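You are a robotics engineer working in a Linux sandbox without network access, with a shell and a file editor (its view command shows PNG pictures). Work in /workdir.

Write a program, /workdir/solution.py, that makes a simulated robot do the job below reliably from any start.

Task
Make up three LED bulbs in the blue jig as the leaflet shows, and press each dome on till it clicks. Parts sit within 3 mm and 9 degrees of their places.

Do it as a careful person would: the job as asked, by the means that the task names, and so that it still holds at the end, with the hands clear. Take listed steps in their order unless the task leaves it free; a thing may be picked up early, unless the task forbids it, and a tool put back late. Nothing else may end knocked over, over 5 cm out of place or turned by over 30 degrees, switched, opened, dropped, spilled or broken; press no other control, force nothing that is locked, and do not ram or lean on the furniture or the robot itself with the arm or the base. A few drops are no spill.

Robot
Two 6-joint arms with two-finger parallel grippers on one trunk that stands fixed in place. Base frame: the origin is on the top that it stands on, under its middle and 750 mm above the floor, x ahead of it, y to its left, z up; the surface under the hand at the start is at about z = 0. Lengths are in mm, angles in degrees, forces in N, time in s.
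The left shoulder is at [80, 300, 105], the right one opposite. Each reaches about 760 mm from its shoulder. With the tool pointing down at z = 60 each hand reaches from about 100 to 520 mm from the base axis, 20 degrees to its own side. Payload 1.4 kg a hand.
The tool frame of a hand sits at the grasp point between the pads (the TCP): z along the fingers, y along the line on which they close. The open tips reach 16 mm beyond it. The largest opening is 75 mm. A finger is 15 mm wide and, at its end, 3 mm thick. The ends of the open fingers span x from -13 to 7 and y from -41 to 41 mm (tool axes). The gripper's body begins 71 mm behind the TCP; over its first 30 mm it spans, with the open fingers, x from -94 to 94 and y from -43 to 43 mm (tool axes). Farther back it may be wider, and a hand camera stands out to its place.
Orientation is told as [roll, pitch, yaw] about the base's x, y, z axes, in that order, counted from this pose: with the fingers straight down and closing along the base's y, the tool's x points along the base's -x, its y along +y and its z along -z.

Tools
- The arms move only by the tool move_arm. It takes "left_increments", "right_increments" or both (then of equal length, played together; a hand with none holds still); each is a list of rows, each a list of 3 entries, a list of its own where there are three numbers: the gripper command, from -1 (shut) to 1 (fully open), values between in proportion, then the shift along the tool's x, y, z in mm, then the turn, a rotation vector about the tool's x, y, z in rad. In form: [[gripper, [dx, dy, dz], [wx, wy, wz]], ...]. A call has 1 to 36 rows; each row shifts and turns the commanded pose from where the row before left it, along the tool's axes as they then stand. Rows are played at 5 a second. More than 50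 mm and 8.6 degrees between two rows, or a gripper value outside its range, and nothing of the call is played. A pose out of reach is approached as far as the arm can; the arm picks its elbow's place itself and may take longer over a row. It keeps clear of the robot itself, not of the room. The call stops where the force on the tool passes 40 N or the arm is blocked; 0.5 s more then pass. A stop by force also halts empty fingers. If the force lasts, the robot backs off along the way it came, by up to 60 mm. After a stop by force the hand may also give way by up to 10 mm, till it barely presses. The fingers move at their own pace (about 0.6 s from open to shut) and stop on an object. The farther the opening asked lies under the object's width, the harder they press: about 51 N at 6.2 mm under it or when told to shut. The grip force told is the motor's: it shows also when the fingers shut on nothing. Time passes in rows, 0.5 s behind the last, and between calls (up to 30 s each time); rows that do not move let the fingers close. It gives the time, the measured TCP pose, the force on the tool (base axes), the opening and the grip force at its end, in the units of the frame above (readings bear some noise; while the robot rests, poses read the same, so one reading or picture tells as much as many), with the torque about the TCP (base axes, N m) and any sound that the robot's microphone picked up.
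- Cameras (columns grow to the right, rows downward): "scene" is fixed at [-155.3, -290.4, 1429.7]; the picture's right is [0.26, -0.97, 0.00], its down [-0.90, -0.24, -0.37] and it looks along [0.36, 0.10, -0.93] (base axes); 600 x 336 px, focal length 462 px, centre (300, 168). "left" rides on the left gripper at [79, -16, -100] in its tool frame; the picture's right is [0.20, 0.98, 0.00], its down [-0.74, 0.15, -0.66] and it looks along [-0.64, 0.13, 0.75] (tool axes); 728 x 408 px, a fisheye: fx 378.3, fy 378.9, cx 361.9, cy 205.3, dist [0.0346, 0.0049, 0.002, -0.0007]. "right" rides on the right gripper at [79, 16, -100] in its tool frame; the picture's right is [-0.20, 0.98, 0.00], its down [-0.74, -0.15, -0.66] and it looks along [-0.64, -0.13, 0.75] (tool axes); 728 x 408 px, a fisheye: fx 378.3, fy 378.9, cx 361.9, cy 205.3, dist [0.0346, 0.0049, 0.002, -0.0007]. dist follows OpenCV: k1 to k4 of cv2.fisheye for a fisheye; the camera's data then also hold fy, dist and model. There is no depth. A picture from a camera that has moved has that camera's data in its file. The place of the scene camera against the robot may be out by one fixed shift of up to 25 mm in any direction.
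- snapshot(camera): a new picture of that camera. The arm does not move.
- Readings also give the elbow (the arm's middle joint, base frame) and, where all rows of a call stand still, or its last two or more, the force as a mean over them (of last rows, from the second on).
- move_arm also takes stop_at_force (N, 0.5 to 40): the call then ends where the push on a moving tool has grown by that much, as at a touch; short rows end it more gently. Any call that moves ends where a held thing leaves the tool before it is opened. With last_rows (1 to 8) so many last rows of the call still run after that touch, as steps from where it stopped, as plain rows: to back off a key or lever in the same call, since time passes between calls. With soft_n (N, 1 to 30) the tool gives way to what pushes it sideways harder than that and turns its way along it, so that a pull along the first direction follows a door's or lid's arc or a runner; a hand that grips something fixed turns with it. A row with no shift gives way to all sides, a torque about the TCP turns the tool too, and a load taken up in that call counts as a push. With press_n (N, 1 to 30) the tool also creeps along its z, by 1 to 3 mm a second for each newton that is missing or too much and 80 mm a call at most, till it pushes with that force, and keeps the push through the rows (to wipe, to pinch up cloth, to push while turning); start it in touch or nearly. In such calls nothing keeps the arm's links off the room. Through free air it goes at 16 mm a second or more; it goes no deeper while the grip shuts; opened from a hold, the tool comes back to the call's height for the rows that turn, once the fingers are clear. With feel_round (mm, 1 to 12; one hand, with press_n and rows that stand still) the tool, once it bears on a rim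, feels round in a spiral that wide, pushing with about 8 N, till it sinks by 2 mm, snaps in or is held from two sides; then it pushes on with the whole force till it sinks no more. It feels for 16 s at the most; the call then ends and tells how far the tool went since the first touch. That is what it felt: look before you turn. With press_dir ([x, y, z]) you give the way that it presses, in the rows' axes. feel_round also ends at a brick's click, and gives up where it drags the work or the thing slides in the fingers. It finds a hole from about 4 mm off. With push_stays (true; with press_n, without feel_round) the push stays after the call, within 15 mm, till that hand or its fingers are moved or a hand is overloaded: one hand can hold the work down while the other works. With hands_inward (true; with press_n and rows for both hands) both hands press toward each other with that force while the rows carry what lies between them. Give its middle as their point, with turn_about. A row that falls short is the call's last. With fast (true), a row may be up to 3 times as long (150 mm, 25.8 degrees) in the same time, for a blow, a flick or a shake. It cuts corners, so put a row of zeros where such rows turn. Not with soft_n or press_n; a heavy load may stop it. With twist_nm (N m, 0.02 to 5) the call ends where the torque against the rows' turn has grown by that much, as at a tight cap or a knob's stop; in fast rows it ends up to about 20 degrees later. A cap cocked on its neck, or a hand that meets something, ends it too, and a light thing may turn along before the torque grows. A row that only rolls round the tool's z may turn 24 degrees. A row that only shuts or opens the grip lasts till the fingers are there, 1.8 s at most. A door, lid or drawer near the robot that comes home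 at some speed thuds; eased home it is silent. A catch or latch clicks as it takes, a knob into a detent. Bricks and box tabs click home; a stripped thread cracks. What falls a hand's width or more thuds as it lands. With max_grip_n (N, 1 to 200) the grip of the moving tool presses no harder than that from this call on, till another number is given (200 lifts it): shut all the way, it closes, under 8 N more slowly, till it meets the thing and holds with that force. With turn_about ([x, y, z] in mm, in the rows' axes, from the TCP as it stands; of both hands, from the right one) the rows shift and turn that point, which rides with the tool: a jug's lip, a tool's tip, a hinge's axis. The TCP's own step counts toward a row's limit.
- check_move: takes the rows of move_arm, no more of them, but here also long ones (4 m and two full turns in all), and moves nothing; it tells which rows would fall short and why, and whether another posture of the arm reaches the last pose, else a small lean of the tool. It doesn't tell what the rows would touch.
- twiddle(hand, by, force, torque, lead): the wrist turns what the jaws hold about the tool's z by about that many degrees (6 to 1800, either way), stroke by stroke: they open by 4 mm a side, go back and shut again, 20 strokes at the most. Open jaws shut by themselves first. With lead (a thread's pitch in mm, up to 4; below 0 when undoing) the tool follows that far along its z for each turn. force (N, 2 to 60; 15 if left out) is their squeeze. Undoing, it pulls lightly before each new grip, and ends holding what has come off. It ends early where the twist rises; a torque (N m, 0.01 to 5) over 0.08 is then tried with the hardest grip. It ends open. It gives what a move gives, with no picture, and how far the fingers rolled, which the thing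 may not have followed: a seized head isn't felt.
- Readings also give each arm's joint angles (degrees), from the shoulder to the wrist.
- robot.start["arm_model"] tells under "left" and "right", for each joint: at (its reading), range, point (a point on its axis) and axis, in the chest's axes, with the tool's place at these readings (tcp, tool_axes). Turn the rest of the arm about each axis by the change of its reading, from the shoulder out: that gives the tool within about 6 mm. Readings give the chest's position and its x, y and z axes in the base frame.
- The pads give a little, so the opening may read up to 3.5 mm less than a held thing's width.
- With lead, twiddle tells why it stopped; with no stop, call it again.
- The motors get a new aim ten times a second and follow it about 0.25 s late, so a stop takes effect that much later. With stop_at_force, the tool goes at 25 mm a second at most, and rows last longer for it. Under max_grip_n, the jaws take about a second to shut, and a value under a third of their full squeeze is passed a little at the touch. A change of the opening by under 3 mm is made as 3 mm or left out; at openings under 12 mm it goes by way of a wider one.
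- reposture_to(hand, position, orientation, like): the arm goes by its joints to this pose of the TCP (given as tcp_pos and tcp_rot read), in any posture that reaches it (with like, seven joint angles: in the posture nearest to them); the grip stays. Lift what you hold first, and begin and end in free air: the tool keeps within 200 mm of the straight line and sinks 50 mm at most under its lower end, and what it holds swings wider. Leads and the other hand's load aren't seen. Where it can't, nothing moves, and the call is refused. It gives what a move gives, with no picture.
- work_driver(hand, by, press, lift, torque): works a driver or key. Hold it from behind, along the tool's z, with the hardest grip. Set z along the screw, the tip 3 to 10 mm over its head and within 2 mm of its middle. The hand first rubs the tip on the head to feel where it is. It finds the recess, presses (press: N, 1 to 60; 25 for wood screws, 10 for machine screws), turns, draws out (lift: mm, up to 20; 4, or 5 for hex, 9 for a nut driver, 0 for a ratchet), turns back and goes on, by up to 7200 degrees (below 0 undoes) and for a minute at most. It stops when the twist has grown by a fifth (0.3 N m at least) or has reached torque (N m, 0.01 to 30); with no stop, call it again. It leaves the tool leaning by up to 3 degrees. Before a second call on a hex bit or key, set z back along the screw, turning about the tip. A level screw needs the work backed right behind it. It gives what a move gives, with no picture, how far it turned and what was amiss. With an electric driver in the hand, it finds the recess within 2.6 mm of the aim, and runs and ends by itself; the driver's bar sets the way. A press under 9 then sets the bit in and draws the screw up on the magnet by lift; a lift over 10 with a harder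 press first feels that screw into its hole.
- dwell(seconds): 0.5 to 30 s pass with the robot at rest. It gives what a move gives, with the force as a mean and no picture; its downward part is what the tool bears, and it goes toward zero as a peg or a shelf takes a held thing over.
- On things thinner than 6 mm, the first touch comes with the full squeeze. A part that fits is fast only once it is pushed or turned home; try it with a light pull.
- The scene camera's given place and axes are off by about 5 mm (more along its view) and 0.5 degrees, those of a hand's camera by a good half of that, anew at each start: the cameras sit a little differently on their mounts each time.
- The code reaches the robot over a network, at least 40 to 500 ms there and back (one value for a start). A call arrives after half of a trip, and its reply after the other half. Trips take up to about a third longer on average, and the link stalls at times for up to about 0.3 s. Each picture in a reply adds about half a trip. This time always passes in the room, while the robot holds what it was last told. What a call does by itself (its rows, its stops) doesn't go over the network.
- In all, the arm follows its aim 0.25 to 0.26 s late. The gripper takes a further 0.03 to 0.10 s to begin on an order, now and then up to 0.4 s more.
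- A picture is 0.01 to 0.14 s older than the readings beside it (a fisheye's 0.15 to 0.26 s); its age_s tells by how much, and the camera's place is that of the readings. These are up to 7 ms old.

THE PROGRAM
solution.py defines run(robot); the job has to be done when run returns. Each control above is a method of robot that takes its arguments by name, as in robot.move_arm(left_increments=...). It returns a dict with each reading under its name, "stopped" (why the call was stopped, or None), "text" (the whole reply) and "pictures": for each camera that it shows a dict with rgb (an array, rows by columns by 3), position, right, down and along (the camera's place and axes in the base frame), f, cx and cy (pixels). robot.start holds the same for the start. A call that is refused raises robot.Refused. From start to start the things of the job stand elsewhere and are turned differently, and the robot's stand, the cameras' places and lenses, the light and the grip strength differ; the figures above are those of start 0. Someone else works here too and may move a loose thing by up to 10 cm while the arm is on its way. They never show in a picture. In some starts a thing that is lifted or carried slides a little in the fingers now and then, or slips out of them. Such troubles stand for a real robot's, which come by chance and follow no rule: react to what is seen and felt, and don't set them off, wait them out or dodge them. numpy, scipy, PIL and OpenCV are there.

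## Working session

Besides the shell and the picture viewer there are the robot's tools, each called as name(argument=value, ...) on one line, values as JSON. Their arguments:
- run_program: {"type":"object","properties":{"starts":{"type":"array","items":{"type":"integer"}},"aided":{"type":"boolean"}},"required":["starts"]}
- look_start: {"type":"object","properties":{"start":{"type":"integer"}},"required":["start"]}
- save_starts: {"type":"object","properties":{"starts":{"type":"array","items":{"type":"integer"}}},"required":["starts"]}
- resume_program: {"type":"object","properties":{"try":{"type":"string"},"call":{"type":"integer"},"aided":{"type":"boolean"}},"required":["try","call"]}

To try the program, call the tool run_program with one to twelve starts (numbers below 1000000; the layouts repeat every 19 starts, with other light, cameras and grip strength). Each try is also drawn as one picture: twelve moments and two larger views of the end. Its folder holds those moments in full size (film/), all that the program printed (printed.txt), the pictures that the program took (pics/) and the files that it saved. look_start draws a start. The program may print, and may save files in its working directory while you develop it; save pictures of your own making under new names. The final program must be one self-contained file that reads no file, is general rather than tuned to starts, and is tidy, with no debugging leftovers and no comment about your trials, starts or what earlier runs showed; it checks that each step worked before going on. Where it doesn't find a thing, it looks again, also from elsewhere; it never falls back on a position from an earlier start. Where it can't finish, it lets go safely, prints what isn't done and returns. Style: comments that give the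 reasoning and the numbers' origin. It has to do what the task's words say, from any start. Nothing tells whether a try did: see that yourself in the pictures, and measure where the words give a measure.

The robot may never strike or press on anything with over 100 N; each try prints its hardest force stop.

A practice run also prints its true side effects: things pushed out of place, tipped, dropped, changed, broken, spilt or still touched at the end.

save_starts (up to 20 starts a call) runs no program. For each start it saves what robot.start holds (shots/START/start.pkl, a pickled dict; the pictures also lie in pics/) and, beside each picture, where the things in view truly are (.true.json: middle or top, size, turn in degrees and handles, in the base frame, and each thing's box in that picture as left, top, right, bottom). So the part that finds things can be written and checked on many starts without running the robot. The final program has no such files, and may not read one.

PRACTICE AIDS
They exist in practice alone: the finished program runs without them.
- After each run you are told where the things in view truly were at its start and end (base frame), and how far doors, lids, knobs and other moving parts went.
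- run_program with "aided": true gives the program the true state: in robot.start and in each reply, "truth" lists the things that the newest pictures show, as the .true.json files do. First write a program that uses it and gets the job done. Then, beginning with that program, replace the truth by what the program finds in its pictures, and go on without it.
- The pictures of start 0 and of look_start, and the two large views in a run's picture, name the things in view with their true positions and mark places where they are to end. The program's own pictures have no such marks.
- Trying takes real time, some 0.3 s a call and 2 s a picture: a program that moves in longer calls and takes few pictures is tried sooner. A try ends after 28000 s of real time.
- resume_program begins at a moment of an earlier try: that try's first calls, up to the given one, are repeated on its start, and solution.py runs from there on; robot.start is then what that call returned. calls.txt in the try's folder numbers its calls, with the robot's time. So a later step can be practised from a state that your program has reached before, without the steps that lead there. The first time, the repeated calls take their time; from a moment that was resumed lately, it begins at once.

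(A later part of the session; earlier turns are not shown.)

```bash
cd /workdir && cat src/d_shapes.py src/e_find.py
```

```text
# ------------------------------------------------------------------ shapes

class Shape:
    """A turned part. Its outline runs from the axis at the bottom round the outside to the axis at the top."""

    CELL = 0.25  # mm per cell of the table of distances
    MARGIN = 80  # mm round the part that the table covers

    def __init__(self, name, outline, rings, walls, ball=None):
        """`rings` are the corners that show as edges, `walls` the sides that show in silhouette, `ball` (height, radius)."""
        self.name, self.outline, self.rings, self.walls, self.ball = name, np.array(outline, float), rings, walls, ball
        self.radius, self.height = self.outline.max(0)
        if ball:
            self.radius, self.height = ball[1], sum(ball)
        cells = np.zeros((int((self.height + 2 * self.MARGIN) / self.CELL), int((self.radius + self.MARGIN) / self.CELL)), np.uint8)
        cv2.fillPoly(cells, [np.round((self.outline + [0, self.MARGIN]) / self.CELL).astype(np.int32)], 1)
        if ball:
            cv2.circle(cells, (0, round((ball[0] + self.MARGIN) / self.CELL)), round(ball[1] / self.CELL), 1, -1)
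            cells[:round(self.MARGIN / self.CELL)] = 0
        outside, inside = (cv2.distanceTransform(side, cv2.DIST_L2, cv2.DIST_MASK_PRECISE) for side in (1 - cells, cells))
        self.table = self.CELL * (outside - inside)
        corners = [*self.outline[1:-1], *((self.outline[1:-2] + self.outline[2:-1]) / 2)]
        if ball:
            corners += [(ball[1] * np.cos(a), ball[0] + ball[1] * np.sin(a)) for a in (0, 0.5, 1, 1.5)]
        self.skin = np.array([r * level(a) + z * EZ for r, z in corners for a in range(0, 360, 30)])

    def distance(self, local):
        """Signed distance to the surface, and at least MARGIN where it is more."""
        row = np.clip((local[..., 2] + self.MARGIN) / self.CELL + 0.5, 0, self.table.shape[0] - 1)
        column = np.minimum(np.hypot(local[..., 0], local[..., 1]) / self.CELL + 0.5, self.table.shape[1] - 1)
        return self.table[row.astype(int), column.astype(int)]

    def hides(self, points, eye):
        """Which points the part hides from the eye (both in its own frame)."""
        rays = unit(eye - points)
        nearest = np.sum(([0, 0, self.height / 2] - points) * rays, -1)
        half = np.hypot(self.radius, self.height / 2)
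        along = np.maximum(nearest[:, None] + np.arange(-half, half, 1.5), 1.0)
        return (self.distance(points[:, None] + along[..., None] * rays[:, None]) < -0.45).any(1)

    def contour(self, eye, spacing):
        """Points and tangents of the edges that the eye sees (in the part's frame), about `spacing` mm apart."""
        points, tangents = [], []

        def circle(centre, radius, R=np.eye(3)):
            a = np.linspace(0, 2 * np.pi, max(int(2 * np.pi * radius / spacing), 12), endpoint=False)
            points.append(centre + radius * np.c_[np.cos(a), np.sin(a), 0 * a] @ R.T)
            tangents.append(np.c_[-np.sin(a), np.cos(a), 0 * a] @ R.T)

        for r, z in self.outline[self.rings]:
            circle(z * EZ, r)
        for k in self.walls:
            (r0, z0), (r1, z1) = self.outline[k:k + 2]
            cos = (r0 + (r1 - r0) / (z1 - z0) * (eye[2] - z0)) / (np.hypot(eye[0], eye[1]) + 1e-9)
            for side in (1, -1) if abs(cos) < 1 else ():
                out = level(bearing(eye) + side * np.degrees(np.arccos(cos)))
                a, b = r0 * out + z0 * EZ, r1 * out + z1 * EZ
                points.append(np.linspace(a, b, int(np.linalg.norm(b - a) / spacing) + 3)[1:-1])
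                tangents.append(np.tile(unit(b - a), (len(points[-1]), 1)))
        if self.ball:
            sight = eye - self.ball[0] * EZ
            sine = min(self.ball[1] / np.linalg.norm(sight), 0.99)
            circle(self.ball[0] * EZ + sight * sine ** 2, self.ball[1] * np.sqrt(1 - sine ** 2), between(EZ, unit(sight)))
        points, tangents = np.vstack(points), np.vstack(tangents)
        seen = ~self.hides(points, eye) & (self.distance(points) < 0.6)
        return points[seen], tangents[seen]


# Outlines as (radius, height) in mm, measured from close pictures of the parts.
HOUSING = Shape("housing", [(0, 0), (11, 0), (11, 24), (13.6, 24), (27.7, 56), (27.7, 66), (26.5, 66), (26, 60.5), (23.4, 60.6),
                            (22.5, 53), (18.6, 53), (16.2, 39.5), (0, 39)], [1, 3, 5, 6, 8, 9, 10, 11], [1, 3, 4])
DRIVER = Shape("driver board", [(0, 0), (15.6, 0), (15.6, 1.2), (4.8, 1.6), (4.8, 27.3), (0, 27.3)], [2, 4], [3])
PLATE = Shape("lamp plate", [(0, 0), (22, 0), (22, 1.4), (8.9, 1.8), (9, 11.7), (5.5, 11.9), (5.5, 0.5), (0, 0.5)], [2, 4, 5], [3])
DOME = Shape("dome", [(0, 0), (25, 0), (25, 3.8), (0, 3.8)], [1], [], ball=(18.2, 28.4))
HOLDER = Shape("holder", [(0, 0), (21.8, 0), (21.9, 7.5), (16.4, 8.3), (16.4, 26), (14, 26), (11.4, 24.5), (11.5, 8), (0, 8)],
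               [1, 2, 3, 4, 6], [1, 3])
CUP = Shape("cup", [(0, 0), (19, 0), (19, 25), (14, 25), (14, 0.5), (0, 0.5)], [2, 3], [1])
PEDESTAL = Shape("pedestal", [(0, 0), (13, 0), (13, 8), (0, 8)], [2], [1])
PARTS = (HOUSING, DRIVER, PLATE, DOME)  # in the leaflet's order


class Thing:
    """A shape at a pose; once it has been found, also how surely, and the views that show it there."""

    def __init__(self, shape, T):
        self.shape, self.T, self.sure, self.views = shape, T, 0.0, []

    @property
    def axis(self):
        return self.T[:3, 2]

    @property
    def tilt(self):
        return angle(self.axis, EZ)

    @property
    def middle(self):
        return self.at(self.shape.height / 2)

    def at(self, height):
        return self.T[:3, 3] + height * self.axis

    def distance(self, points):
        return self.shape.distance(apply(inverse(self.T), points))

    def hides(self, points, eye):
        back = inverse(self.T)
        return self.shape.hides(apply(back, points), apply(back, eye))

    def contour(self, view, pixels_apart=4.0):
        spacing = pixels_apart * np.linalg.norm(self.middle - view.eye) / view.focal[0]
        points, tangents = self.shape.contour(apply(inverse(self.T), view.eye), spacing)
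        return apply(self.T, points), tangents @ self.T[:3, :3].T


# ------------------------------------------------------------ edge fitting

class Trace:
    """A thing's edges as one picture should show them."""

    def __init__(self, thing, view, others):
        points, tangents = thing.contour(view)
        uv = view.project(points)
        seen = view.inside(uv) & (sample(view.hand_mask(), uv) == 0)
        for other in others:
            if np.any(seen) and angle(other.middle - view.eye, thing.middle - view.eye) < 45:
                seen[seen] = ~other.hides(points[seen], view.eye)
        self.view, self.share, self.points, self.uv = view, np.mean(seen) if len(seen) else 0.0, points[seen], uv[seen]
        along = unit(view.project(self.points + 0.1 * tangents[seen]) - self.uv)
        self.across = np.c_[-along[:, 1], along[:, 0]]
        # How many pixels each edge moves across itself when the thing is nudged.
        shift = np.stack([np.sum((view.project(self.points + 0.1 * e) - self.uv) * self.across, 1) / 0.1 for e in np.eye(3)], 1)
        self.slopes = np.c_[shift, np.radians(np.cross(self.points - thing.middle, shift))]

    def strength(self, offsets):
        """Contrast of like-running edges at these pixel offsets across each edge, from 0 (none) toward 1."""
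        steep = sample(self.view.steepness(), self.uv[:, None] + offsets[..., None] * self.across[:, None]).astype(float)
        x, y = self.across.T
        contrast = np.sqrt(np.maximum(steep[..., 0] * (x * x - y * y)[:, None] + steep[..., 1] * (2 * x * y)[:, None], 0))
        return contrast / (contrast + 0.05 * (40 + steep[:, steep.shape[1] // 2, 2:]))

    def edges(self, reach):
        """Offset of the likeliest edge within `reach` pixels of each point, and its strength."""
        offsets = np.arange(-np.ceil(reach) - 1, np.ceil(reach) + 2)
        s = self.strength(offsets[None])
        peaks = np.where((s[:, 1:-1] >= s[:, :-2]) & (s[:, 1:-1] > s[:, 2:]), s[:, 1:-1], 0)
        k, n = np.argmax(peaks ** 2 * np.exp(-(offsets[1:-1] / reach) ** 2), 1), np.arange(len(s))
        a, b, c = (s[n, k + i] / (1 - s[n, k + i]) for i in range(3))
        return offsets[k + 1] + np.clip((a - c) / (2 * np.minimum(a - 2 * b + c, -1e-9)), -0.5, 0.5), peaks[n, k]


def traces(thing, views, others):
    found = [Trace(thing, view, others) for view in views if view.shows(thing.middle, -40)]
    return [trace for trace in found if len(trace.uv) >= 8]


def move_thing(thing, by):
    thing.T = shifted(turned(thing.T, rotation(np.radians(by[3:])), thing.middle), by[:3])


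def fit(thing, views, freedom, others=(), reaches=(6, 4, 3, 2, 1.5), axes=np.eye(3)):
    """Moves a thing onto its edges in these views. `freedom` is how far it may be off along (mm) and about (degrees) the axes."""
    both = np.kron(np.eye(2), axes)
    prior, moved = both @ np.diag(np.maximum(freedom, 1e-3) ** -2.0) @ both.T, np.zeros(6)
    for reach in reaches:
        found = traces(thing, views, others)
        if not found:
            return
        offsets, strength = np.hstack([trace.edges(reach) for trace in found])
        J, step = np.vstack([trace.slopes for trace in found]), np.zeros(6)
        for _ in range(4):
            weighted = J.T * strength ** 2 / ((reach / 3) ** 2 + (offsets - J @ step) ** 2)
            step = np.linalg.solve(weighted @ J + prior, weighted @ offsets - prior @ moved)
        move_thing(thing, step)
        moved += step


def support(thing, views, others=()):
    """For each view that shows enough of the thing: the share of its edges that the picture bears out."""
    shares = []
    for trace in traces(thing, views, others):
        if trace.share > 0.4:
            offsets, strength = trace.edges(2)
            borne = np.clip((strength - 0.25) / 0.25, 0, 1) * (abs(offsets) < 1.2)
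            # Rings seen edge-on would fit any straight line, so edges of every direction have to show.
            weights = (trace.across @ np.array([level(a)[:2] for a in range(0, 180, 20)]).T) ** 4 + 1e-6
            shares.append(min(borne.mean(), 0.25 + np.min(borne @ weights / weights.sum(0))))
    return shares

# ------------------------------------------------------------------- search

def grid(xs, ys, z=0.0):
    return np.stack(np.broadcast_arrays(np.asarray(xs, float)[:, None], np.asarray(ys, float)[None], z), -1).reshape(-1, 3)


def vote(views, colour, points, others=()):
    """For each set of points: the share of their sightings from near by in which they have that colour."""
    yes, count = np.zeros((2, *points.shape[:-1]))
    for view in views:
        uv = view.project(points)
        seen = view.inside(uv) & (np.linalg.norm(points - view.eye, axis=-1) < 400) & (sample(view.hand_mask(), uv) == 0)
        for other in others:
            seen[seen] = ~other.hides(points[seen], view.eye)
        if seen.any():
            yes += seen * sample(view.mask(colour), uv)
            count += seen
    return yes.sum(-1) / np.maximum(count.sum(-1), 0.6 * points.shape[-2])


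def nearest_views(views, thing, count=6):
    def remoteness(view):
        return np.linalg.norm(view.eye - thing.middle) + 150 * sample(view.hand_mask(), view.project(thing.middle))

    return sorted((view for view in views if view.shows(thing.middle, 0) and remoteness(view) < 450), key=remoteness)[:count]


def scan(shape, R, views, origins):
    """How well the pictures bear out the edges of a shape, turned by R, at each of these neighbouring origins."""
    thing = Thing(shape, pose(R, origins.mean(0)))
    total, weight = np.zeros(len(origins)), np.full(len(origins), 0.2)
    for view in nearest_views(views, thing, 4):
        points, tangents = thing.contour(view, 9.0)
        if len(points) < 8:
            continue
        along = view.project(points + 0.1 * tangents) - view.project(points)
        layer = np.round(np.arctan2(along[:, 0], -along[:, 1]) / (np.pi / 8)).astype(int) % 8
        uv = view.project(points + (origins - thing.T[:3, 3])[:, None])
        seen = view.inside(uv)
        u, v = np.moveaxis((uv / 2 + 0.5).astype(int) * seen[..., None], -1, 0)
        seen &= view.hand_mask()[2 * v, 2 * u] == 0
        total += np.mean(view.edge_map()[layer, v, u] * seen, 1) / 255
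        weight += seen.mean(1)
    return total / weight


def guesses(shape, R, views, origins):
    """The best of these origins in each square of 48 mm, as (score, thing)."""
    squares, found = origins[:, 0] // 48 * 1000 + origins[:, 1] // 48, []
    for square in np.unique(squares):
        members = origins[squares == square]
        scores = scan(shape, R, views, members)
        found.append((scores.max(), Thing(shape, pose(R, members[scores.argmax()]))))
    return found


def best_apart(scored, count):
    """The best things that differ from each other in place or lean."""
    kept = []
    for score, thing in sorted(scored, key=lambda pair: -pair[0]):
        if len(kept) < count and score > 0.25 and not any(
                np.linalg.norm(thing.middle - other.middle) < 14 and angle(thing.axis, other.axis) < 25 for other in kept):
            kept.append(thing)
    return kept


# ------------------------------------------------------------ the workplace

def box_distance(points, middle, half):
    d = abs(points - middle) - half
    return np.linalg.norm(np.maximum(d, 0), axis=-1) + np.minimum(d.max(-1), 0)


class Bench:
    """The board and what is fixed to it. Measures are in the jig's frame: x away from the robot, y to the left."""

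    JIG_TOP, JIG_HALF, HOLDER_PITCH = 32.0, np.array([37.5, 140.0]), 95.0
    BOARD_MIDDLE, BOARD_HALF = np.array([45.0, 0.0]), np.array([155.0, 440.0])

    def __init__(self, holders):
        left, middle, right = (holder.T[:3, 3] * [1, 1, 0] for holder in holders)
        self.T = pose(turn(EZ, bearing(left - right) - 90), (left + middle + right) / 3)
        self.holders = holders
        self.pedestals = [Thing(PEDESTAL, self.T @ pose(p=[-10, y, BOARD_TOP])) for y in (-210, -285, -360)]
        self.stands = self.pedestals + [Thing(CUP, self.T @ pose(p=[-10, y, BOARD_TOP])) for y in (215, 290, 365)]

    def off_board(self, points):
        """How far points lie outside the board's outline; below zero inside."""
        return box_distance(apply(inverse(self.T), points)[..., :2], self.BOARD_MIDDLE, self.BOARD_HALF)

    def ground(self, points):
        """Height of what a thing would stand on at these places."""
        z = np.where(self.off_board(points) < 0, BOARD_TOP, 0.0)
        z[box_distance(apply(inverse(self.T), points)[..., :2], 0, self.JIG_HALF) < 0] = self.JIG_TOP
        for pedestal in self.pedestals:
            z[np.linalg.norm(points[..., :2] - pedestal.T[:2, 3], axis=-1) < PEDESTAL.radius] = BOARD_TOP + PEDESTAL.height
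        return z

    def distance(self, points):
        """Distance to the table, the board and the jig's block."""
        local = apply(inverse(self.T), points)
        board = box_distance(local, [*self.BOARD_MIDDLE, 0], [*self.BOARD_HALF, BOARD_TOP])
        return np.minimum(np.minimum(board, box_distance(local, 0, [*self.JIG_HALF, self.JIG_TOP])), points[..., 2])

    def bounds(self, points):
        """Distance to where the hands must not go: the leaflet behind the board, and the wall beyond its left end."""
        x, y, z = np.moveaxis(apply(inverse(self.T), points), -1, 0)
        # The leaflet (420 wide, up to 50 off the middle) stands 10 mm behind the board and leans back by 27 degrees.
        leaflet = np.maximum((208 - x) * np.cos(np.radians(25)) + z * np.sin(np.radians(25)), abs(y) - 270)
        return np.minimum(leaflet, self.BOARD_HALF[1] + 170 - y)

    def places(self):
        """Where a loose part may be: the board and a hand's width round it, every 4 mm."""
        places = apply(self.T, grid(np.arange(-200, 260, 4), np.arange(-560, 560, 4)))
        return places[self.bounds(places) > 5]


def find_bench(views):
    """The jig: three holders in a row, with blue between them. None if the views don't show that."""
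    holders = best_apart(guesses(HOLDER, np.eye(3), views, grid(np.arange(150, 500, 4), np.arange(-420, 420, 4), Bench.JIG_TOP)), 9)
    for holder in holders:
        fit(holder, nearest_views(views, holder), [5, 5, 0, 0, 0, 0], reaches=(8, 6, 4, 3, 2, 1.5))
    for row in combinations(sorted(holders, key=lambda holder: -holder.T[1, 3]), 3):
        a, b, c = (holder.T[:3, 3] for holder in row)
        if (np.linalg.norm(a + c - 2 * b) < 5 and abs(np.linalg.norm(a - c) - 2 * Bench.HOLDER_PITCH) < 5
                and vote(views, blue_mask, np.array([a + b, b + c]) / 2) > 0.2):
            return Bench(list(row))
    return None


# ---------------------------------------------------------- finding the parts

# Each part's colour, and a ring on it (radius, height) that shows this colour from most sides.
LOOKS = {HOUSING: (pale_mask, 18.0, 50.0), DRIVER: (green_mask, 13.5, 1.4), PLATE: (pale_mask, 12.0, 2.0), DOME: (pale_mask, 15.0, 20.0)}
# Degrees by which a part leans when it has fallen over, from the two corners of its outline that then touch.
FALLEN = {HOUSING: 74.0, DRIVER: 113.0, PLATE: 180.0, DOME: 100.0}
BORNE_OUT = 0.5  # true parts get 0.6 to 0.9 of their edges borne out, chance patterns under 0.4


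def lowest(shape, R):
    """How far below its origin a part reaches when turned by R."""
    depth = np.max(shape.outline[:, 0] * np.hypot(R[0, 2], R[1, 2]) - shape.outline[:, 1] * R[2, 2])
    return max(depth, shape.ball[1] - shape.ball[0] * R[2, 2]) if shape.ball and R[2, 2] < 0.5 else depth


def colour_share(shape, R, views, origins, others=()):
    colour, radius, height = LOOKS[shape]
    ring = np.array([radius * level(a) + height * EZ for a in range(0, 360, 72)]) @ R.T
    return vote(views, colour, origins[..., None, :] + ring, others)


def edge_belief(thing, views, others):
    """How well edges bear out a thing, from 0 to 1; a single view counts for a little less."""
    shares = support(thing, views, others)
    # The housing's inner edges are white on white, so a third of them never show.
    return np.sum(shares) / (len(shares) + 0.15) * (1.3 if thing.shape is HOUSING else 1.0)


def belief(part, views, others):
    """How well edges and colour bear out a loose part."""
    coloured = colour_share(part.shape, part.T[:3, :3], views, part.T[:3, 3], others)
    return edge_belief(part, views, others) * min(1.0, coloured / 0.35)


def seated_belief(part, views, others):
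    """The same in a housing, which hides the usual colours. A plate's rim looks like the bare step, so its LEDs must show."""
    leds = apply(part.T, [17.5 * level(a) + 2 * EZ for a in range(0, 360, 7)])
    return edge_belief(part, views, others) * (min(1.0, vote(views, yellow_mask, leds) / 0.1) if part.shape is PLATE else 1.0)


def search(shape, views, bench, places, known, fallen=False):
    """Parts of this shape that stand, or else lie, at these places and aren't known yet; the surest first."""
    for thing in known:
        if thing.shape is not PEDESTAL:
            places = places[np.linalg.norm(places[:, :2] - thing.middle[:2], axis=1) > thing.shape.radius]
    turns = [turn(EZ, a) @ turn(EY, FALLEN[shape]) for a in range(0, 360, 15)] if fallen else [np.eye(3)]
    height = LOOKS[shape][2]
    places = places * [1, 1, 0] + (bench.ground(places) + lowest(shape, turns[0]) + height * turns[0][2, 2])[:, None] * EZ
    places = places[colour_share(shape, turns[0], views, places - height * turns[0][:, 2]) > (0.1 if fallen else 0.25)]
    scored = [pair for R in turns for pair in guesses(shape, R, views, places - height * R[:, 2])]
    found = []
    rated = [settle(thing, views, bench, known) for thing in best_apart(scored, 9)]
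    for sure, thing in sorted(rated, key=lambda pair: -pair[0]):
        if sure > BORNE_OUT and not any(overlap(thing, other) for other in found + known):
            found.append(thing)
            thing.sure, thing.views = sure, list(views)
    return found


def settle(guess, views, bench, others):
    """Fits a guess; one that overhangs the board's edge may have tipped over it, so that is tried too."""
    tries, p = [guess], guess.T[:3, 3]
    if guess.tilt < 45 and abs(bench.off_board(p)) < guess.shape.outline[1, 0]:
        outward = unit([bench.off_board(p + e) - bench.off_board(p - e) for e in np.eye(3)])
        for degrees in (14, 24, 34):
            R = turn(np.cross(EZ, outward), degrees)
            tries.append(Thing(guess.shape, pose(R, guess.middle - guess.shape.height / 2 * R[:, 2])))
            tries[-1].T[2, 3] = lowest(guess.shape, R)
    near = nearest_views(views, guess)
    for thing in tries:
        fit(thing, near, [5, 5, 3, 8, 8, 8], others, reaches=(10, 8, 6, 4, 3, 2, 2))
    return max(((belief(thing, near, others), thing) for thing in tries), key=lambda pair: pair[0])


def overlap(a, b):
    return min(b.distance(apply(a.T, a.shape.skin)).min(), a.distance(apply(b.T, b.shape.skin)).min()) < -2.5 or (
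        a.shape in PARTS and b.shape in PARTS and np.linalg.norm(a.middle - b.middle) < 0.8 * min(a.shape.radius, b.shape.radius))


def pin_bearing(housing, views, others):
    """Degrees from the housing's own x to its two bayonet pins, and by how much that beats any other direction."""
    angles = np.arange(0, 360, 3)
    pins = apply(housing.T, [11.7 * level(a) + 6.5 * EZ for a in angles])  # 2 mm studs on the cap
    ring = np.array([level(a)[:2] for a in range(0, 360, 30)])
    total = np.zeros(len(angles))
    for view in views:
        uv, distance = view.project(pins), np.linalg.norm(housing.at(0) - view.eye)
        seen = view.inside(uv, 8) & (sample(view.hand_mask(), uv) == 0) & (distance < 450)
        for thing in [housing] + others:
            if seen.any():
                seen[seen] = ~thing.hides(pins[seen], view.eye)
        if seen.sum() > 10:
            # A pin mirrors the ceiling and the cap mirrors the wood, so it differs in blueness as well as in brightness.
            tones = np.log(cv2.GaussianBlur(view.rgb.astype(np.float32), (0, 0), 0.8) + 20) @ np.float32([[0.33, 2], [0.34, 0], [0.33, -2]])
            unlike = sample(tones, uv)[:, None] - sample(tones, uv[:, None] + (1.2 + 2.4 * view.focal[0] / distance) * ring)
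            # A spot differs from its surroundings on all sides; an edge does not.
            spot = np.minimum(np.linalg.norm(unlike[:, :6] + unlike[:, 6:], axis=-1).min(1) / 2, 1.5 * np.linalg.norm(unlike, axis=-1).min(1))
            total += seen * (np.minimum(spot, 0.25) - np.median(spot[seen]))
    both = total.reshape(2, -1).sum(0)
    score = sum(np.roll(both, k) * np.exp(-k * k / 3) for k in range(-3, 4)) / 3.06  # smoothed over a pin's width
    best = angles[score.argmax()]
    return best, score.max() - score[abs(wrap(angles[:len(score)] - best, 180)) > 20].max()
```

```bash
cd /workdir && cat src/f_arm.py src/g_plan.py
```

```text
# ------------------------------------------------------------------ motion
# Friction holds each joint till its command leads by about half a degree, and then it slips by as much. A command
# that trembles from row to row by a little more than that keeps the joints sliding: they follow its mean, and a
# chamfer can guide a part. When the tremor fades they come to rest within about 0.1 degrees.

TREMOR = np.array([0.38, 1.05, -1.05, 0.75, 0.6, 0.6])      # degrees; the signs make it nearly cancel at the fingertips
GEAR_PLAY = np.array([0.15, 0.02, 0.03, 0.04, 0.04, 0.04])  # degrees by which a link trails its motor
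STIFFNESS = np.array([80.0, 80, 80, 10, 10, 10])            # N m per rad, from pressing the shut fingers on the board
FULL_GAP = 75.0
PINCH = np.array([1.5, 0.0, 9.0])  # the spot on the pads that meets a part's axis (tool axes)


class Mishap(Exception):
    """A step did not go as planned; the job looks again and tries anew."""


class Arm:
    """Moves one arm in true coordinates: calibration, friction and gear play are allowed for here."""

    def __init__(self, robot, hand):
        self.robot, self.hand = robot, hand
        self.calibration, self.correction = Calibration(hand, robot.start), pose()
        # The robot takes only steps, so its command is known only by reckoning; `doubt` is how little that is trusted.
        self.q = self.command = joints_for(hand, read_pose(robot.start, hand))
        self.doubt, self.play = 0.8, np.zeros(6)
        self.opening, self.held, self.partner, self.clicked = FULL_GAP, None, None, False
        self.read(robot.start)

    def read(self, reply):
        q = joints_for(self.hand, read_pose(reply, self.hand))
        q = self.q if q is None else q
        self.play = np.clip(self.play - (q - self.q), -GEAR_PLAY, GEAR_PLAY)
        self.q, self.gap = q, reply[self.hand + "_finger_gap"]
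        self.listen(reply)

    def listen(self, reply):
        self.clicked |= any(word in str(reply.get("heard", "")) for word in ("snap", "click"))

    def tool_at(self, q):
        return self.correction @ self.calibration.tool(q)

    @property
    def tool(self):
        return self.tool_at(self.q + self.play)

    def slopes(self, q, point):
        """How a point that rides on the tool moves with each joint, in mm per degree."""
        return np.array([apply(self.tool_at(q + 0.01 * e), point) - apply(self.tool_at(q), point) for e in np.eye(6)]).T / 0.01

    def joints(self, T):
        """Joint angles for a pose; if the wrist would come to its stops, the fingertips still get there."""
        q = self.calibration.joints(inverse(self.correction) @ T)
        if joint_room(q) >= 1.5:
            return q
        q = np.clip(self.command if q is None else q, JOINT_RANGE[:, 0] + 1.5, JOINT_RANGE[:, 1] - 1.5)
        for _ in range(5):
            short = apply(T, PINCH) - apply(self.tool_at(q), PINCH)
            q = q + np.r_[np.clip(np.linalg.solve(self.slopes(q, PINCH)[:, :3], short), -8, 8), 0, 0, 0]
        if joint_room(q) < -1 or np.linalg.norm(short) > 1:
            raise Mishap("out of reach")
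        return q

    def send(self, commands, **options):
        """Plays commanded joint angles, one a row."""
        rows, at = [], forward(self.hand, self.command)
        commands = np.clip(commands, JOINT_RANGE[:, 0], JOINT_RANGE[:, 1])
        for q in commands:
            goal = forward(self.hand, q)
            distance, degrees = apart(at, goal)
            parts = int(max(distance / 48, degrees / 8.3)) + 1
            for T in [blend(at, goal, k / parts) for k in range(1, parts + 1)]:
                step, at = inverse(at) @ T, T
                rows.append([2 * self.opening / FULL_GAP - 1, step[:3, 3].tolist(), rotvec(step[:3, :3]).tolist()])
        for first in range(0, len(rows), 36):
            try:
                reply = self.robot.move_arm(**{self.hand + "_increments": rows[first:first + 36]}, **options)
                self.read(reply)
                trouble = reply["stopped"] or next((key for key in reply if "out of reach" in key), None)
            except self.robot.Refused as refusal:
                trouble = str(refusal)
            if trouble:  # the command then lies somewhere within friction's reach of the readings
                self.command, self.doubt = self.q, 1.0
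                raise Mishap(trouble)
        self.command = commands[-1]

    def ease(self, poses, pace=3.0, vigour=1.0, touching=False):
        """Straight through these tool poses at about `pace` mm a row, trembling."""
        path, at = [], self.tool_at(self.command)
        for T in poses:
            distance, degrees = apart(at, T)
            count = int(max(distance, 2 * degrees) / pace) + 1
            path, at = path + [self.joints(blend(at, T, k / count)) for k in range(1, count + 1)], T
        sizes = np.r_[np.full(len(path), vigour), np.linspace(vigour, 0.3, 6)[1:], 0]
        self.send(np.array(path + path[-1:] * 6) + np.outer(sizes * (-1) ** np.arange(len(sizes)), TREMOR))
        self.play = np.zeros(6)
        if not touching:  # in free air the joints have come to rest on the true command
            self.command = self.command + self.doubt * np.clip(self.q - self.command, -1.5 * self.doubt, 1.5 * self.doubt)
            self.doubt = max(0.6 * self.doubt, 0.4)

    def reach(self, T, within, tries=6):
        """Eases the fingertips to their place at T, again and more briskly till they are about `within` so many mm; returns the miss."""
        for k in range(tries):
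            self.ease([T], pace=5.0, vigour=1 + 0.15 * min(k, 3))
            miss = np.linalg.norm(apply(self.tool, PINCH) - apply(T, PINCH))
            note("    reach", nudge_from(T, self.tool), miss, self.command - self.q)
            if miss < within * (1 + 0.15 * k):
                break
            self.doubt = max(self.doubt, min(miss / 6, 1.0))
        return miss

    def press(self, force, point):
        """Presses straight down at a point on the tool: each joint is led by what its share of the load bends it."""
        levers = -np.degrees(self.slopes(self.q, point)[2]) / 1000
        self.send(np.linspace(self.command, self.q + np.degrees(force * levers / STIFFNESS), 4)[[1, 2, 3, 3]])

    def swing(self, stations, pace=35.0):
        """Through these joint angles by even turns of all joints, starting and ending gently."""
        self.correction, self.doubt = pose(), max(self.doubt, 0.6)
        stations = np.array([self.command] + list(stations))
        poses = [forward(self.hand, q) for q in stations]
        lengths = [max(apart(A, B)[0], 5 * apart(A, B)[1], 5 * abs(b - a).max(), 1e-3)
                   for A, B, a, b in zip(poses, poses[1:], stations, stations[1:])]
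        along = np.r_[0, np.cumsum(lengths)]
        speeds = np.r_[0.3, 0.7, np.ones(int(along[-1] / pace)), 0.7, 0.3, 0]
        self.send(np.array([np.interp(np.cumsum(speeds) / speeds.sum() * along[-1], along, q) for q in stations.T]).T)

    def grip(self, opening, force=200.0):
        """Opens or shuts. Moving fingers shake loose a joint that is about to slip, so all are first put at ease."""
        self.send([self.q])
        self.opening = opening
        self.send([self.command] * 2, max_grip_n=force)

    def look(self, board_grain=None):
        reply = self.robot.snapshot(camera=self.hand)
        picture = reply["pictures"][self.hand]
        self.listen(reply)
        # The camera's given place is a second reading of the joints, with noise of its own.
        again = joints_for(self.hand, camera_pose(picture) @ inverse(self.calibration.given_mount))
        view = View(picture, self.calibration, (self.q if again is None else (self.q + again) / 2) + self.play, self.gap)
        if board_grain is not None:
            localise(view, board_grain)
            self.correction = view.T @ inverse(self.calibration.tool(self.q + self.play) @ self.calibration.mount)
        return view
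# ------------------------------------------------------------------ planning

def hand_balls(hand, gap):
    """The hand as balls (x, y, z, radius) in tool axes; all but the fingers have some millimetres to spare."""
    balls = []
    for z in (13.5, 9, 4, -2, -8, -15, -22, -30, -42, -52):
        x0, x1, thick = (np.interp(-z, -FINGER[:, 0], FINGER[:, k]) for k in (1, 2, 3))
        for x in np.linspace(x0, x1, 3 if z > 0 else 6):
            balls += [(x, side * (gap / 2 + t), z, 0) for side in (1, -1) for t in (0, thick)]
    balls += [(x, y, -73, 20) for x in np.linspace(-80, 7, 5) for y in (-40, -14, 14, 40)]  # the fingers' carriage
    balls += [(-44, 0, z, 38) for z in (-105, -135, -166)]                                  # the motor
    balls += [(88, 17 * INWARD[hand], -110, 27), (55, 10 * INWARD[hand], -135, 18), (20, 0, -150, 18)]  # the camera on its stalk
    return np.array(balls, float)


def link_balls(arm, q):
    """The links from the elbow to the wrist as balls in the room."""
    _, elbow, fore, wrist = apply(arm.calibration.foot, links(arm.hand, q + arm.calibration.values[:6])[1])
    return np.c_[np.r_[np.linspace(elbow, fore, 6), [(fore + wrist) / 2, wrist]], np.full(8, 46.0)]


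def placed(T, balls):
    return np.c_[apply(T, balls[:, :3]), balls[:, 3]]


def rod_distance(points, a, b):
    t = np.clip((points - a) @ (b - a) / np.dot(b - a, b - a), 0, 1)
    return np.linalg.norm(points - a - t[..., None] * (b - a), axis=-1)


# Degrees by which a swing may turn the shoulder, which lifts the hand, the elbow, which takes it out from the arm's base,
# and the base, which takes it in from the wall.
LIFTS = [np.array([*turns, 0, 0, 0]) for turns in ((0, 0, 0), (0, -6, 0), (0, -13, 0), (0, -22, 0), (0, -34, 0), (0, 0, -18),
                                                   (0, -8, -30), (15, -10, 0), (30, -16, 0))]
ROUTE_MARGIN = 22.0  # mm that a swing should keep from everything


class Room:
    """What one arm has to keep clear of. `shunned` are tool poses at which something went wrong before."""

    def __init__(self, bench, things, arm, other_q, surcharge=0.0, shunned=()):
        self.bench, self.things, self.arm, self.surcharge, self.shunned = bench, things, arm, surcharge, shunned
        other = arm.partner
        self.other = np.r_[link_balls(other, other_q), placed(other.calibration.tool(other_q), hand_balls(other.hand, FULL_GAP)[-26:])]
        self.other_tcp = other.calibration.tool(other_q)[:3, 3]

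    def gaps(self, balls, things):
        """For each set of balls, the least gap to these things."""
        points, least = balls[..., :3], np.full(balls.shape[:-1], 50.0)
        for thing in things:
            near = np.sum((points - thing.middle) ** 2, -1) < 110 ** 2
            least[near] = np.minimum(least[near], thing.distance(points[near]) - balls[near][:, 3])
        return least.min(-1)

    def clearance(self, path, gap, load=None, met=()):
        """For joint angles along a path: the gap to the ground and the things `met` on purpose, and the gap to all else."""
        arm, own = self.arm, hand_balls(self.arm.hand, gap)
        if load is not None:
            own = np.r_[own, np.c_[load, np.zeros(len(load))]]
        balls = np.array([np.r_[placed(arm.calibration.tool(q), own), link_balls(arm, q)] for q in path])
        points, radii = balls[..., :3], balls[..., 3]
        close = np.minimum((self.bench.distance(points) - radii).min(-1), self.gaps(balls, met))
        rest = np.minimum(self.bench.bounds(points), np.linalg.norm(points[..., :2], axis=-1) - 60)  # the trunk's mast
        for hand in HANDS:
            rest = np.minimum(rest, rod_distance(points, arm_base(hand) * [1, 1, 0], arm_base(hand)) - 70)
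        rest = np.minimum(rest, np.linalg.norm(points - self.other_tcp, axis=-1) - 50) - radii
        coarse = balls[:, ::-1][:, :len(own) + 8 - 200]
        for k, q in enumerate(path):  # the hand against its own upper arm
            shoulder, elbow = links(arm.hand, q)[1][:2]
            rest[k, :-8] = np.minimum(rest[k, :-8], rod_distance(points[k, :-8], shoulder, elbow) - 48 - radii[k, :-8])
        to_other = np.linalg.norm(coarse[..., None, :3] - self.other[:, :3], axis=-1) - coarse[..., 3:] - self.other[:, 3]
        rest = np.minimum(rest.min(-1), to_other.min((1, 2)) - 10)
        return close, np.minimum(rest, self.gaps(balls, [thing for thing in self.things if thing not in met]))

    def route(self, goal, gap, load=None, cruise=0.0):
        """A swing to these joint angles, over things and above the height `cruise`: the mm that it has to spare, and its stations."""
        start, best = self.arm.q, (-np.inf, None)
        tips = np.r_[hand_balls(self.arm.hand, gap)[:12, :3], np.zeros((0, 3)) if load is None else load]
        ends = [self.arm.calibration.tool(q)[:3, 3] for q in (start, goal)]
        at_ends = np.minimum(*self.clearance([start, goal], gap, load))
        for up, down in sorted(product(LIFTS, repeat=2), key=lambda pair: np.abs(pair).sum()):
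            stations = [start, start + up, goal + down, goal]
            path = np.vstack([np.linspace(a, b, int(abs(b - a).max() / 2.5) + 2)[1:] for a, b in zip(stations, stations[1:])])
            if min(map(joint_room, path)) < min(0.5, joint_room(start)):
                continue
            # The arm cuts corners and trails, so the margin grows with the distance from either end.
            tools = np.array([self.arm.calibration.tool(q) for q in path])
            away = np.linalg.norm(tools[:, None, :3, 3] - ends, axis=-1)
            slack = np.min(np.minimum(*self.clearance(path, gap, load)) - np.minimum((at_ends - 2 + 0.3 * away).min(1), ROUTE_MARGIN))
            lowest_point = (tools[:, 2, :3] @ tips.T).min(1) + tools[:, 2, 3]
            slack = min(slack, max(np.min(lowest_point - np.minimum(0.7 * away.min(1), cruise)) / 5, -5))
            if slack > best[0]:
                best = (slack, stations[1:])
            if slack >= 0:
                break
        return best


class Grip:
    """How a kind of part is held and put in."""

    def __init__(self, heights, force, seat, entry, ledge=None):
        self.heights, self.force = heights, force  # mm up its axis: the usual place, then one for a part that has fallen over
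        self.seat = seat    # mm of its origin above the holder's when it is home
        self.entry = entry  # mm above that at which it first can touch
        self.ledge = ledge  # and at which its rim passes the edge of a step that has no chamfer


GRIPS = {HOUSING: Grip((56.0, 15.0), 35.0, 8.0, 18.0),    # by the short cylinder under its rim, or by its cap
         DRIVER: Grip((18.0, 22.0), 28.0, 48.0, 26.0),    # by its post, above the small components
         PLATE: Grip((9.3, 1.0), 35.0, 61.0, 14.3, 7.5),  # by its boss, the tips just off the LEDs, or by its rim
         DOME: Grip((16.0, 18.2), 40.0, 68.0, 6.0, 6.0)}  # by its equator, firmly enough to be pressed home in this hold
BACK_OFF = 42.0  # mm from the grasp at which the open tips are clear of any part
HEADINGS = range(0, 360, 15)


class Grasp:
    """A way to hold a part: `height` mm up its axis, the fingers leaning against that axis by `lean`."""

    def __init__(self, shape, height, lean):
        self.shape, self.height, self.lean = shape, height, lean
        radii = np.arange(0, shape.radius + 1, 0.2)
        near = np.stack(np.broadcast_arrays(radii[:, None], 0.0, height + np.array([-1.0, 0.0, 5.0])), -1)
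        self.width = 2 * radii[(shape.distance(near) < 0.2).any(1)].max()
        self.opening = min(self.width + 18, FULL_GAP)

    def tool(self, T, heading):
        """The tool's pose on a part at T."""
        return T @ tool_pose(self.height * EZ, heading, self.lean) @ pose(p=-PINCH)


def backed_off(T, by=BACK_OFF):
    """The tool drawn back between its own axis and the vertical."""
    return shifted(T, by * unit(EZ - T[:3, 2]))


def strain(q):
    """A cost for working at these joint angles, infinite near a joint's stop or with the elbow nearly straight."""
    if joint_room(q) < 3 or q[2] < 32:
        return np.inf
    return max(0, 15 - joint_room(q)) * 0.5 + max(0, abs(q[2] - 102) - 42) * 0.3 + abs(q[5]) * 0.03 + abs(q[4] - 90) * 0.05


def visit_cost(room, grasp, T, lift, met):
    """Cost of coming to a grasp at T and leaving it, one way with the part lifted by `lift`; infinite if it would touch."""
    if T[2, 2] > -0.45 or abs(T[2, 1]) > 0.45:
        return np.inf
    path = []
    for way in (T, backed_off(T), shifted(T, lift * EZ), backed_off(T, BACK_OFF / 2)):
        path.append(room.arm.calibration.joints(way))
        if strain(path[-1]) == np.inf:
            return np.inf
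    close, rest = room.clearance(path, grasp.opening, met=met)
    failures = sum(distance < 25 and degrees < 20 for distance, degrees in (apart(T, other) for other in room.shunned))
    if min(close[[0, 1, 3]]) < 0.8 or rest.min() < 3 or failures > 1:
        return np.inf
    return max(map(strain, path)) + max(0, 16 - rest.min()) + max(0, 2 - close[0]) + 8 * failures


class Goal:
    """Where a part is to go: its pose, about whose z it may be turned unless `keyed`, and what it meets there."""

    def __init__(self, T, lift=15.0, met=(), keyed=False, tilts=(0,), cost=0.0):
        self.T, self.lift, self.met, self.keyed, self.tilts, self.cost = T, lift, met, keyed, tilts, cost

    def poses(self, shape):
        """Each allowed pose as (heading of the tool on the part, the part's pose)."""
        for heading, tilt in product(HEADINGS, self.tilts):
            R = turn(level(heading + 90), tilt)
            yield heading, self.T @ pose(R, lowest(shape, R) * EZ - shape.height / 2 * R[:, 2] * [1, 1, 0])


class Transfer:
    """One arm takes a part with a grasp at the tool pose `take`, and sets it down with the tool at `put`."""

    def __init__(self, cost, arm, part, grasp, take, put, goal):
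        self.cost, self.arm, self.part, self.grasp, self.take, self.put, self.goal = cost, arm, part, grasp, take, put, goal
        self.part_at = put @ inverse(take) @ part.T


def best_transfer(rooms, part, goals):
    """The cheapest way to bring a part to one of these goals in one grasp, or None."""
    fallen, best = part.tilt > 50, None
    # At a lean of 10 to 15 degrees the fingertips are right under the wrist, so a push does not make them skid.
    # Beyond 30 the seat is also out of the camera's sight.
    leans = range(-130, 140, 10) if fallen else range(-10, 40, 10) if goals[0].met else range(-40, 70, 10)
    leans = sorted(leans, key=lambda lean: abs(lean - 16))
    # Headings count from the way the part leans, unless its pins set them.
    frame = part.T if part.tilt < 5 or goals[0].keyed else part.T @ pose(turn(EZ, bearing(part.T[2, :3])))
    touched = [part] + [thing for thing in rooms[0].things if thing.distance(apply(part.T, part.shape.skin)).min() < 2.5]
    heights = GRIPS[part.shape].heights[:1 + fallen]
    for height, lean, room in product(heights, leans, rooms):
        cost = (8 * heights.index(height) if fallen else 0.15 * abs(lean - 16)) + room.surcharge
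        if best and cost > best.cost:
            continue
        grasp = Grasp(part.shape, height, lean)
        takes = {h: visit_cost(room, grasp, grasp.tool(frame, h), 15.0, touched) for h in HEADINGS}
        for goal in goals:
            if cost + goal.cost + min(takes.values()) >= (best.cost if best else np.inf):
                continue
            for heading, T in goal.poses(part.shape):
                h = min((heading, (heading + 180) % 360) if goal.keyed else HEADINGS, key=takes.get)
                total = cost + goal.cost + takes[h] + 0.1 * angle(T[:3, 2], EZ) * (T[2, 2] > 0.5)
                if total < (best.cost if best else np.inf):
                    total += visit_cost(room, grasp, grasp.tool(T, heading), goal.lift, [*goal.met, part])
                    if total < (best.cost if best else np.inf):
                        best = Transfer(total, room.arm, part, grasp, grasp.tool(frame, h), grasp.tool(T, heading), goal)
    return best
```

```bash
cd /workdir && cat src/h_job.py
```

```text
# ----------------------------------------------------------------- the scene

# First looks, as (x, y inward from the arm's own base, z, heading inward, lean): between them they cover the bench
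# from both sides, turn every joint for the calibration, and stay well above the tallest part (78 mm).
SURVEY = [(330, 0, 150, 0, 8), (210, -10, 140, -5, 0), (240, 0, 140, 80, 0), (330, 50, 130, 60, 12), (240, 110, 140, -75, 0),
          (190, 170, 140, 30, 3), (250, 260, 150, 50, 7), (340, 230, 160, 20, 15), (370, 190, 135, -40, 14),
          (300, 150, 125, 10, 25), (370, 40, 150, -65, 12)]
SURVEY_RIGHT_END = [(350, -180, 150, -20, 10), (230, -220, 140, -50, 3), (240, -130, 140, 60, 0)]  # on the left is a wall


class Scene:
    """What stands where, and how the arms get about and look at it."""

    def __init__(self, robot):
        self.arms = [Arm(robot, hand) for hand in HANDS]
        self.arms[0].partner, self.arms[1].partner = self.arms[::-1]
        self.loose = []
        self.bulbs = []    # for each holder a list: the holder and the parts that are seated in it
        self.views = []    # the pictures taken since anything last moved
        self.shunned = []  # tool poses at which something went wrong
        self.grain = self.bench = self.last_seen = None

    def things(self, but=None):
        return [thing for thing in self.bench.stands + self.loose + sum(self.bulbs, []) if thing is not but]

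    def missing(self, shape):
        return len(self.bulbs) - sum(thing.shape is shape for thing in self.things())

    def lose(self, part):
        self.loose.remove(part)
        self.views, self.last_seen = self.views[-3:], part.middle

    # ---- moving about

    def parked(self, arm):
        return arm.calibration.joints(tool_pose([260, -310 * INWARD[arm.hand], 200], 0, 18))

    def at_rest(self, arm):
        return abs(arm.q - self.parked(arm)).max() < 3

    def rooms(self, but=None):
        """Each arm's room while the other is parked; changing arms costs a little."""
        return [Room(self.bench, self.things(but), arm, self.parked(arm.partner), 2.0 * self.at_rest(arm), self.shunned) for arm in self.arms]

    def route(self, arm, q, other_q):
        load = None if arm.held is None else apply(arm.held.T, arm.held.shape.skin)
        # Any loose part may have been moved, so the way leads above the tallest of them wherever it stood.
        cruise = BOARD_TOP + 10 + max([part.shape.height for part in self.loose], default=0)
        return Room(self.bench, self.things(), arm, other_q).route(q, max(arm.gap, arm.opening), load, cruise)

    def swing(self, arm, q):
        spare, stations = self.route(arm, q, arm.partner.q)
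        if spare < -ROUTE_MARGIN:
            raise Mishap("no free way")
        arm.swing(stations)

    def park(self, arm):
        if not self.at_rest(arm):
            self.swing(arm, self.parked(arm))

    def travel(self, arm, T):
        self.park(arm.partner)
        self.swing(arm, arm.joints(T))

    # ---- looking

    def look(self, arm):
        self.views = self.views[-39:] + [arm.look(self.grain)]
        return self.views[-1]

    def watch(self, point, distance=100.0, earlier=(), best_lean=20):
        """A list with a picture of a point `distance` beyond the fingers, from another side than the earlier views; empty if out of sight."""
        sides = [view.eye - point for view in earlier if view.shows(point)]
        others, choices = [thing for thing in self.things() if thing.distance(point) > 2], []
        for room, heading, lean, back in product(self.rooms(), range(0, 360, 30), (0, 15, 30, 45), (0, 40, 100)):
            # 25 degrees off the tool's axis, the point shows midway between the fingertips and the picture's edge.
            eye = room.arm.calibration.mount[:3, 3]
            T = tool_pose(point, heading, lean) @ pose(p=[0.47 * (distance + back - eye[2]) - eye[0], 0, -distance - back])
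            q, eye = room.arm.calibration.joints(T), apply(T, eye)
            if T[2, 3] > 105 and strain(q) < np.inf:
                # The nearer an earlier view was, the less a second one from its side would add.
                sameness = max([(70 - abs(wrap(bearing(eye - point) - bearing(side)))) * 70 / np.linalg.norm(side) for side in sides] + [0])
                hidden = any(thing.hides(point[None], eye)[0] for thing in others)
                cost = strain(q) + 2 * room.surcharge + 0.2 * abs(lean - best_lean) + 0.1 * back + sameness + 15 * hidden
                choices.append((cost + 30 * any(np.linalg.norm(point + side - eye) < 30 for side in sides), room, q))
        for _, room, q in sorted(choices, key=lambda choice: choice[0]):
            arm = room.arm
            if np.min(room.clearance([q], arm.gap)) > 15 and self.route(arm, q, self.parked(arm.partner))[0] > -10:
                self.park(arm.partner)
                self.swing(arm, q)
                return [self.look(arm)]
        return []

    def survey(self, higher):
        """Calibrates the arms and finds the jig and the parts."""
        for arm in self.arms[::-1]:
            s = INWARD[arm.hand]
            for x, y, z, heading, lean in SURVEY_RIGHT_END * (s > 0) + SURVEY:
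                arm.swing([arm.calibration.joints(tool_pose([x, s * (y - 300), z + higher], s * heading, lean + higher / 3))])
                self.look(arm)
            arm.swing([self.parked(arm)])
        calibrate(self.views, [arm.calibration for arm in self.arms])
        note("calibrated", *[arm.calibration.values for arm in self.arms])
        self.bench = find_bench(self.views)
        if self.bench is None:
            raise Mishap("the jig was not found")
        self.bulbs, self.last_seen = [[holder] for holder in self.bench.holders], self.bench.T[:3, 3]
        self.grain = merged_grain(self.views)
        for fallen, shape in product((False, True), PARTS):
            if self.missing(shape):
                self.loose += search(shape, self.views, self.bench, self.bench.places(), self.things(), fallen)[:self.missing(shape)]
        note("found", *["%s %s t%d %.2f" % (part.shape.name[:2], part.middle.round(), part.tilt, part.sure) for part in self.loose])

    def confirm(self, part):
        """Looks at a loose part from two more sides and measures it anew; if it isn't really there, it counts as lost."""
        views = self.watch(part.middle)
        views += self.watch(part.middle, earlier=views)
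        sure, seen = settle(Thing(part.shape, part.T), views, self.bench, self.things(part))
        note("confirm", part.shape.name, sure, seen.middle, seen.tilt)
        if sure > BORNE_OUT:
            part.T, part.views = seen.T, part.views + views
        else:
            self.lose(part)
        return sure > BORNE_OUT

    def spot(self, shape, near, radius):
        """Searches the present views round a place for one missing part; tells whether a closer look bears it out."""
        around = self.bench.places()
        around = around[np.linalg.norm(around[:, :2] - near[:2], axis=1) < radius]
        found = [part for fallen in (False, True) for part in search(shape, self.views, self.bench, around, self.things(), fallen)]
        note("spot", shape.name, near, *["%s t%d %.2f" % (part.middle.round(), part.tilt, part.sure) for part in found])
        for part in sorted(found, key=lambda part: -part.sure)[:3]:
            self.loose.append(part)
            if self.confirm(part):
                return True
        return False

    def seek(self, shape):
        """Finds one missing part, looking first round the place where one was lost and then all over the bench."""
        near = self.last_seen
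        tour = sorted(apply(self.bench.T, grid((-130, 10, 150), np.arange(-490, 500, 140))), key=lambda place: np.linalg.norm(place - near))
        for place in [near] + [near + 75 * level(a) for a in range(0, 360, 120)] + tour:
            place = place * [1, 1, 0] + (BOARD_TOP + 10) * EZ
            if self.bench.bounds(place) > 0 and self.watch(place, 130.0, self.views[-2:], 0) and self.spot(shape, place, 150):
                return True
        return False

    def inspect(self, shape, seat, views):
        """Looks for a part on or just above its seat, from more sides if need be. Returns it (or None) and whether it is home."""
        for looks_left in (2, 1, 0):
            rated = []
            for share in (0, 0.3, 0.6, 1):
                part = Thing(shape, shifted(seat.T, share * GRIPS[shape].entry * EZ))
                fit(part, views, [1.5, 1.5, 2, 3, 3, 0], seat.met)
                rated.append((seated_belief(part, views, seat.met) - 0.05 * (share > 0), part))
            sure, part = max(rated, key=lambda pair: pair[0])
            there = sure > 0.4  # seated parts rate 0.45 to 0.85, empty seats 0.35 at most
            off = np.linalg.norm(part.middle - Thing(shape, seat.T).middle)
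            note("inspect", shape.name, sure, off, part.tilt)
            if (there and off < 3.5 and part.tilt < 7) or not looks_left:
                break
            views = views + self.watch(part.middle, 70.0, views)
        part.views = views
        return part if there else None, there and off < 3.5 and part.tilt < 7

    def find_pins(self, housing):
        """Turns the housing's frame so that its x runs through the pins; tells whether they were seen."""
        for looks_left in range(4, -1, -1):
            degrees, lead = pin_bearing(housing, housing.views, self.things(housing))
            note("pins", wrap(bearing(housing.T[:3, 0]) + degrees, 180), lead)
            if lead > 0.2 or not looks_left:
                break
            housing.views = housing.views + self.watch(housing.at(5), 100.0, housing.views, 30)
        housing.T = housing.T @ pose(turn(EZ, degrees))
        return lead > 0.12  # wrong directions lead by 0.1 at most
```

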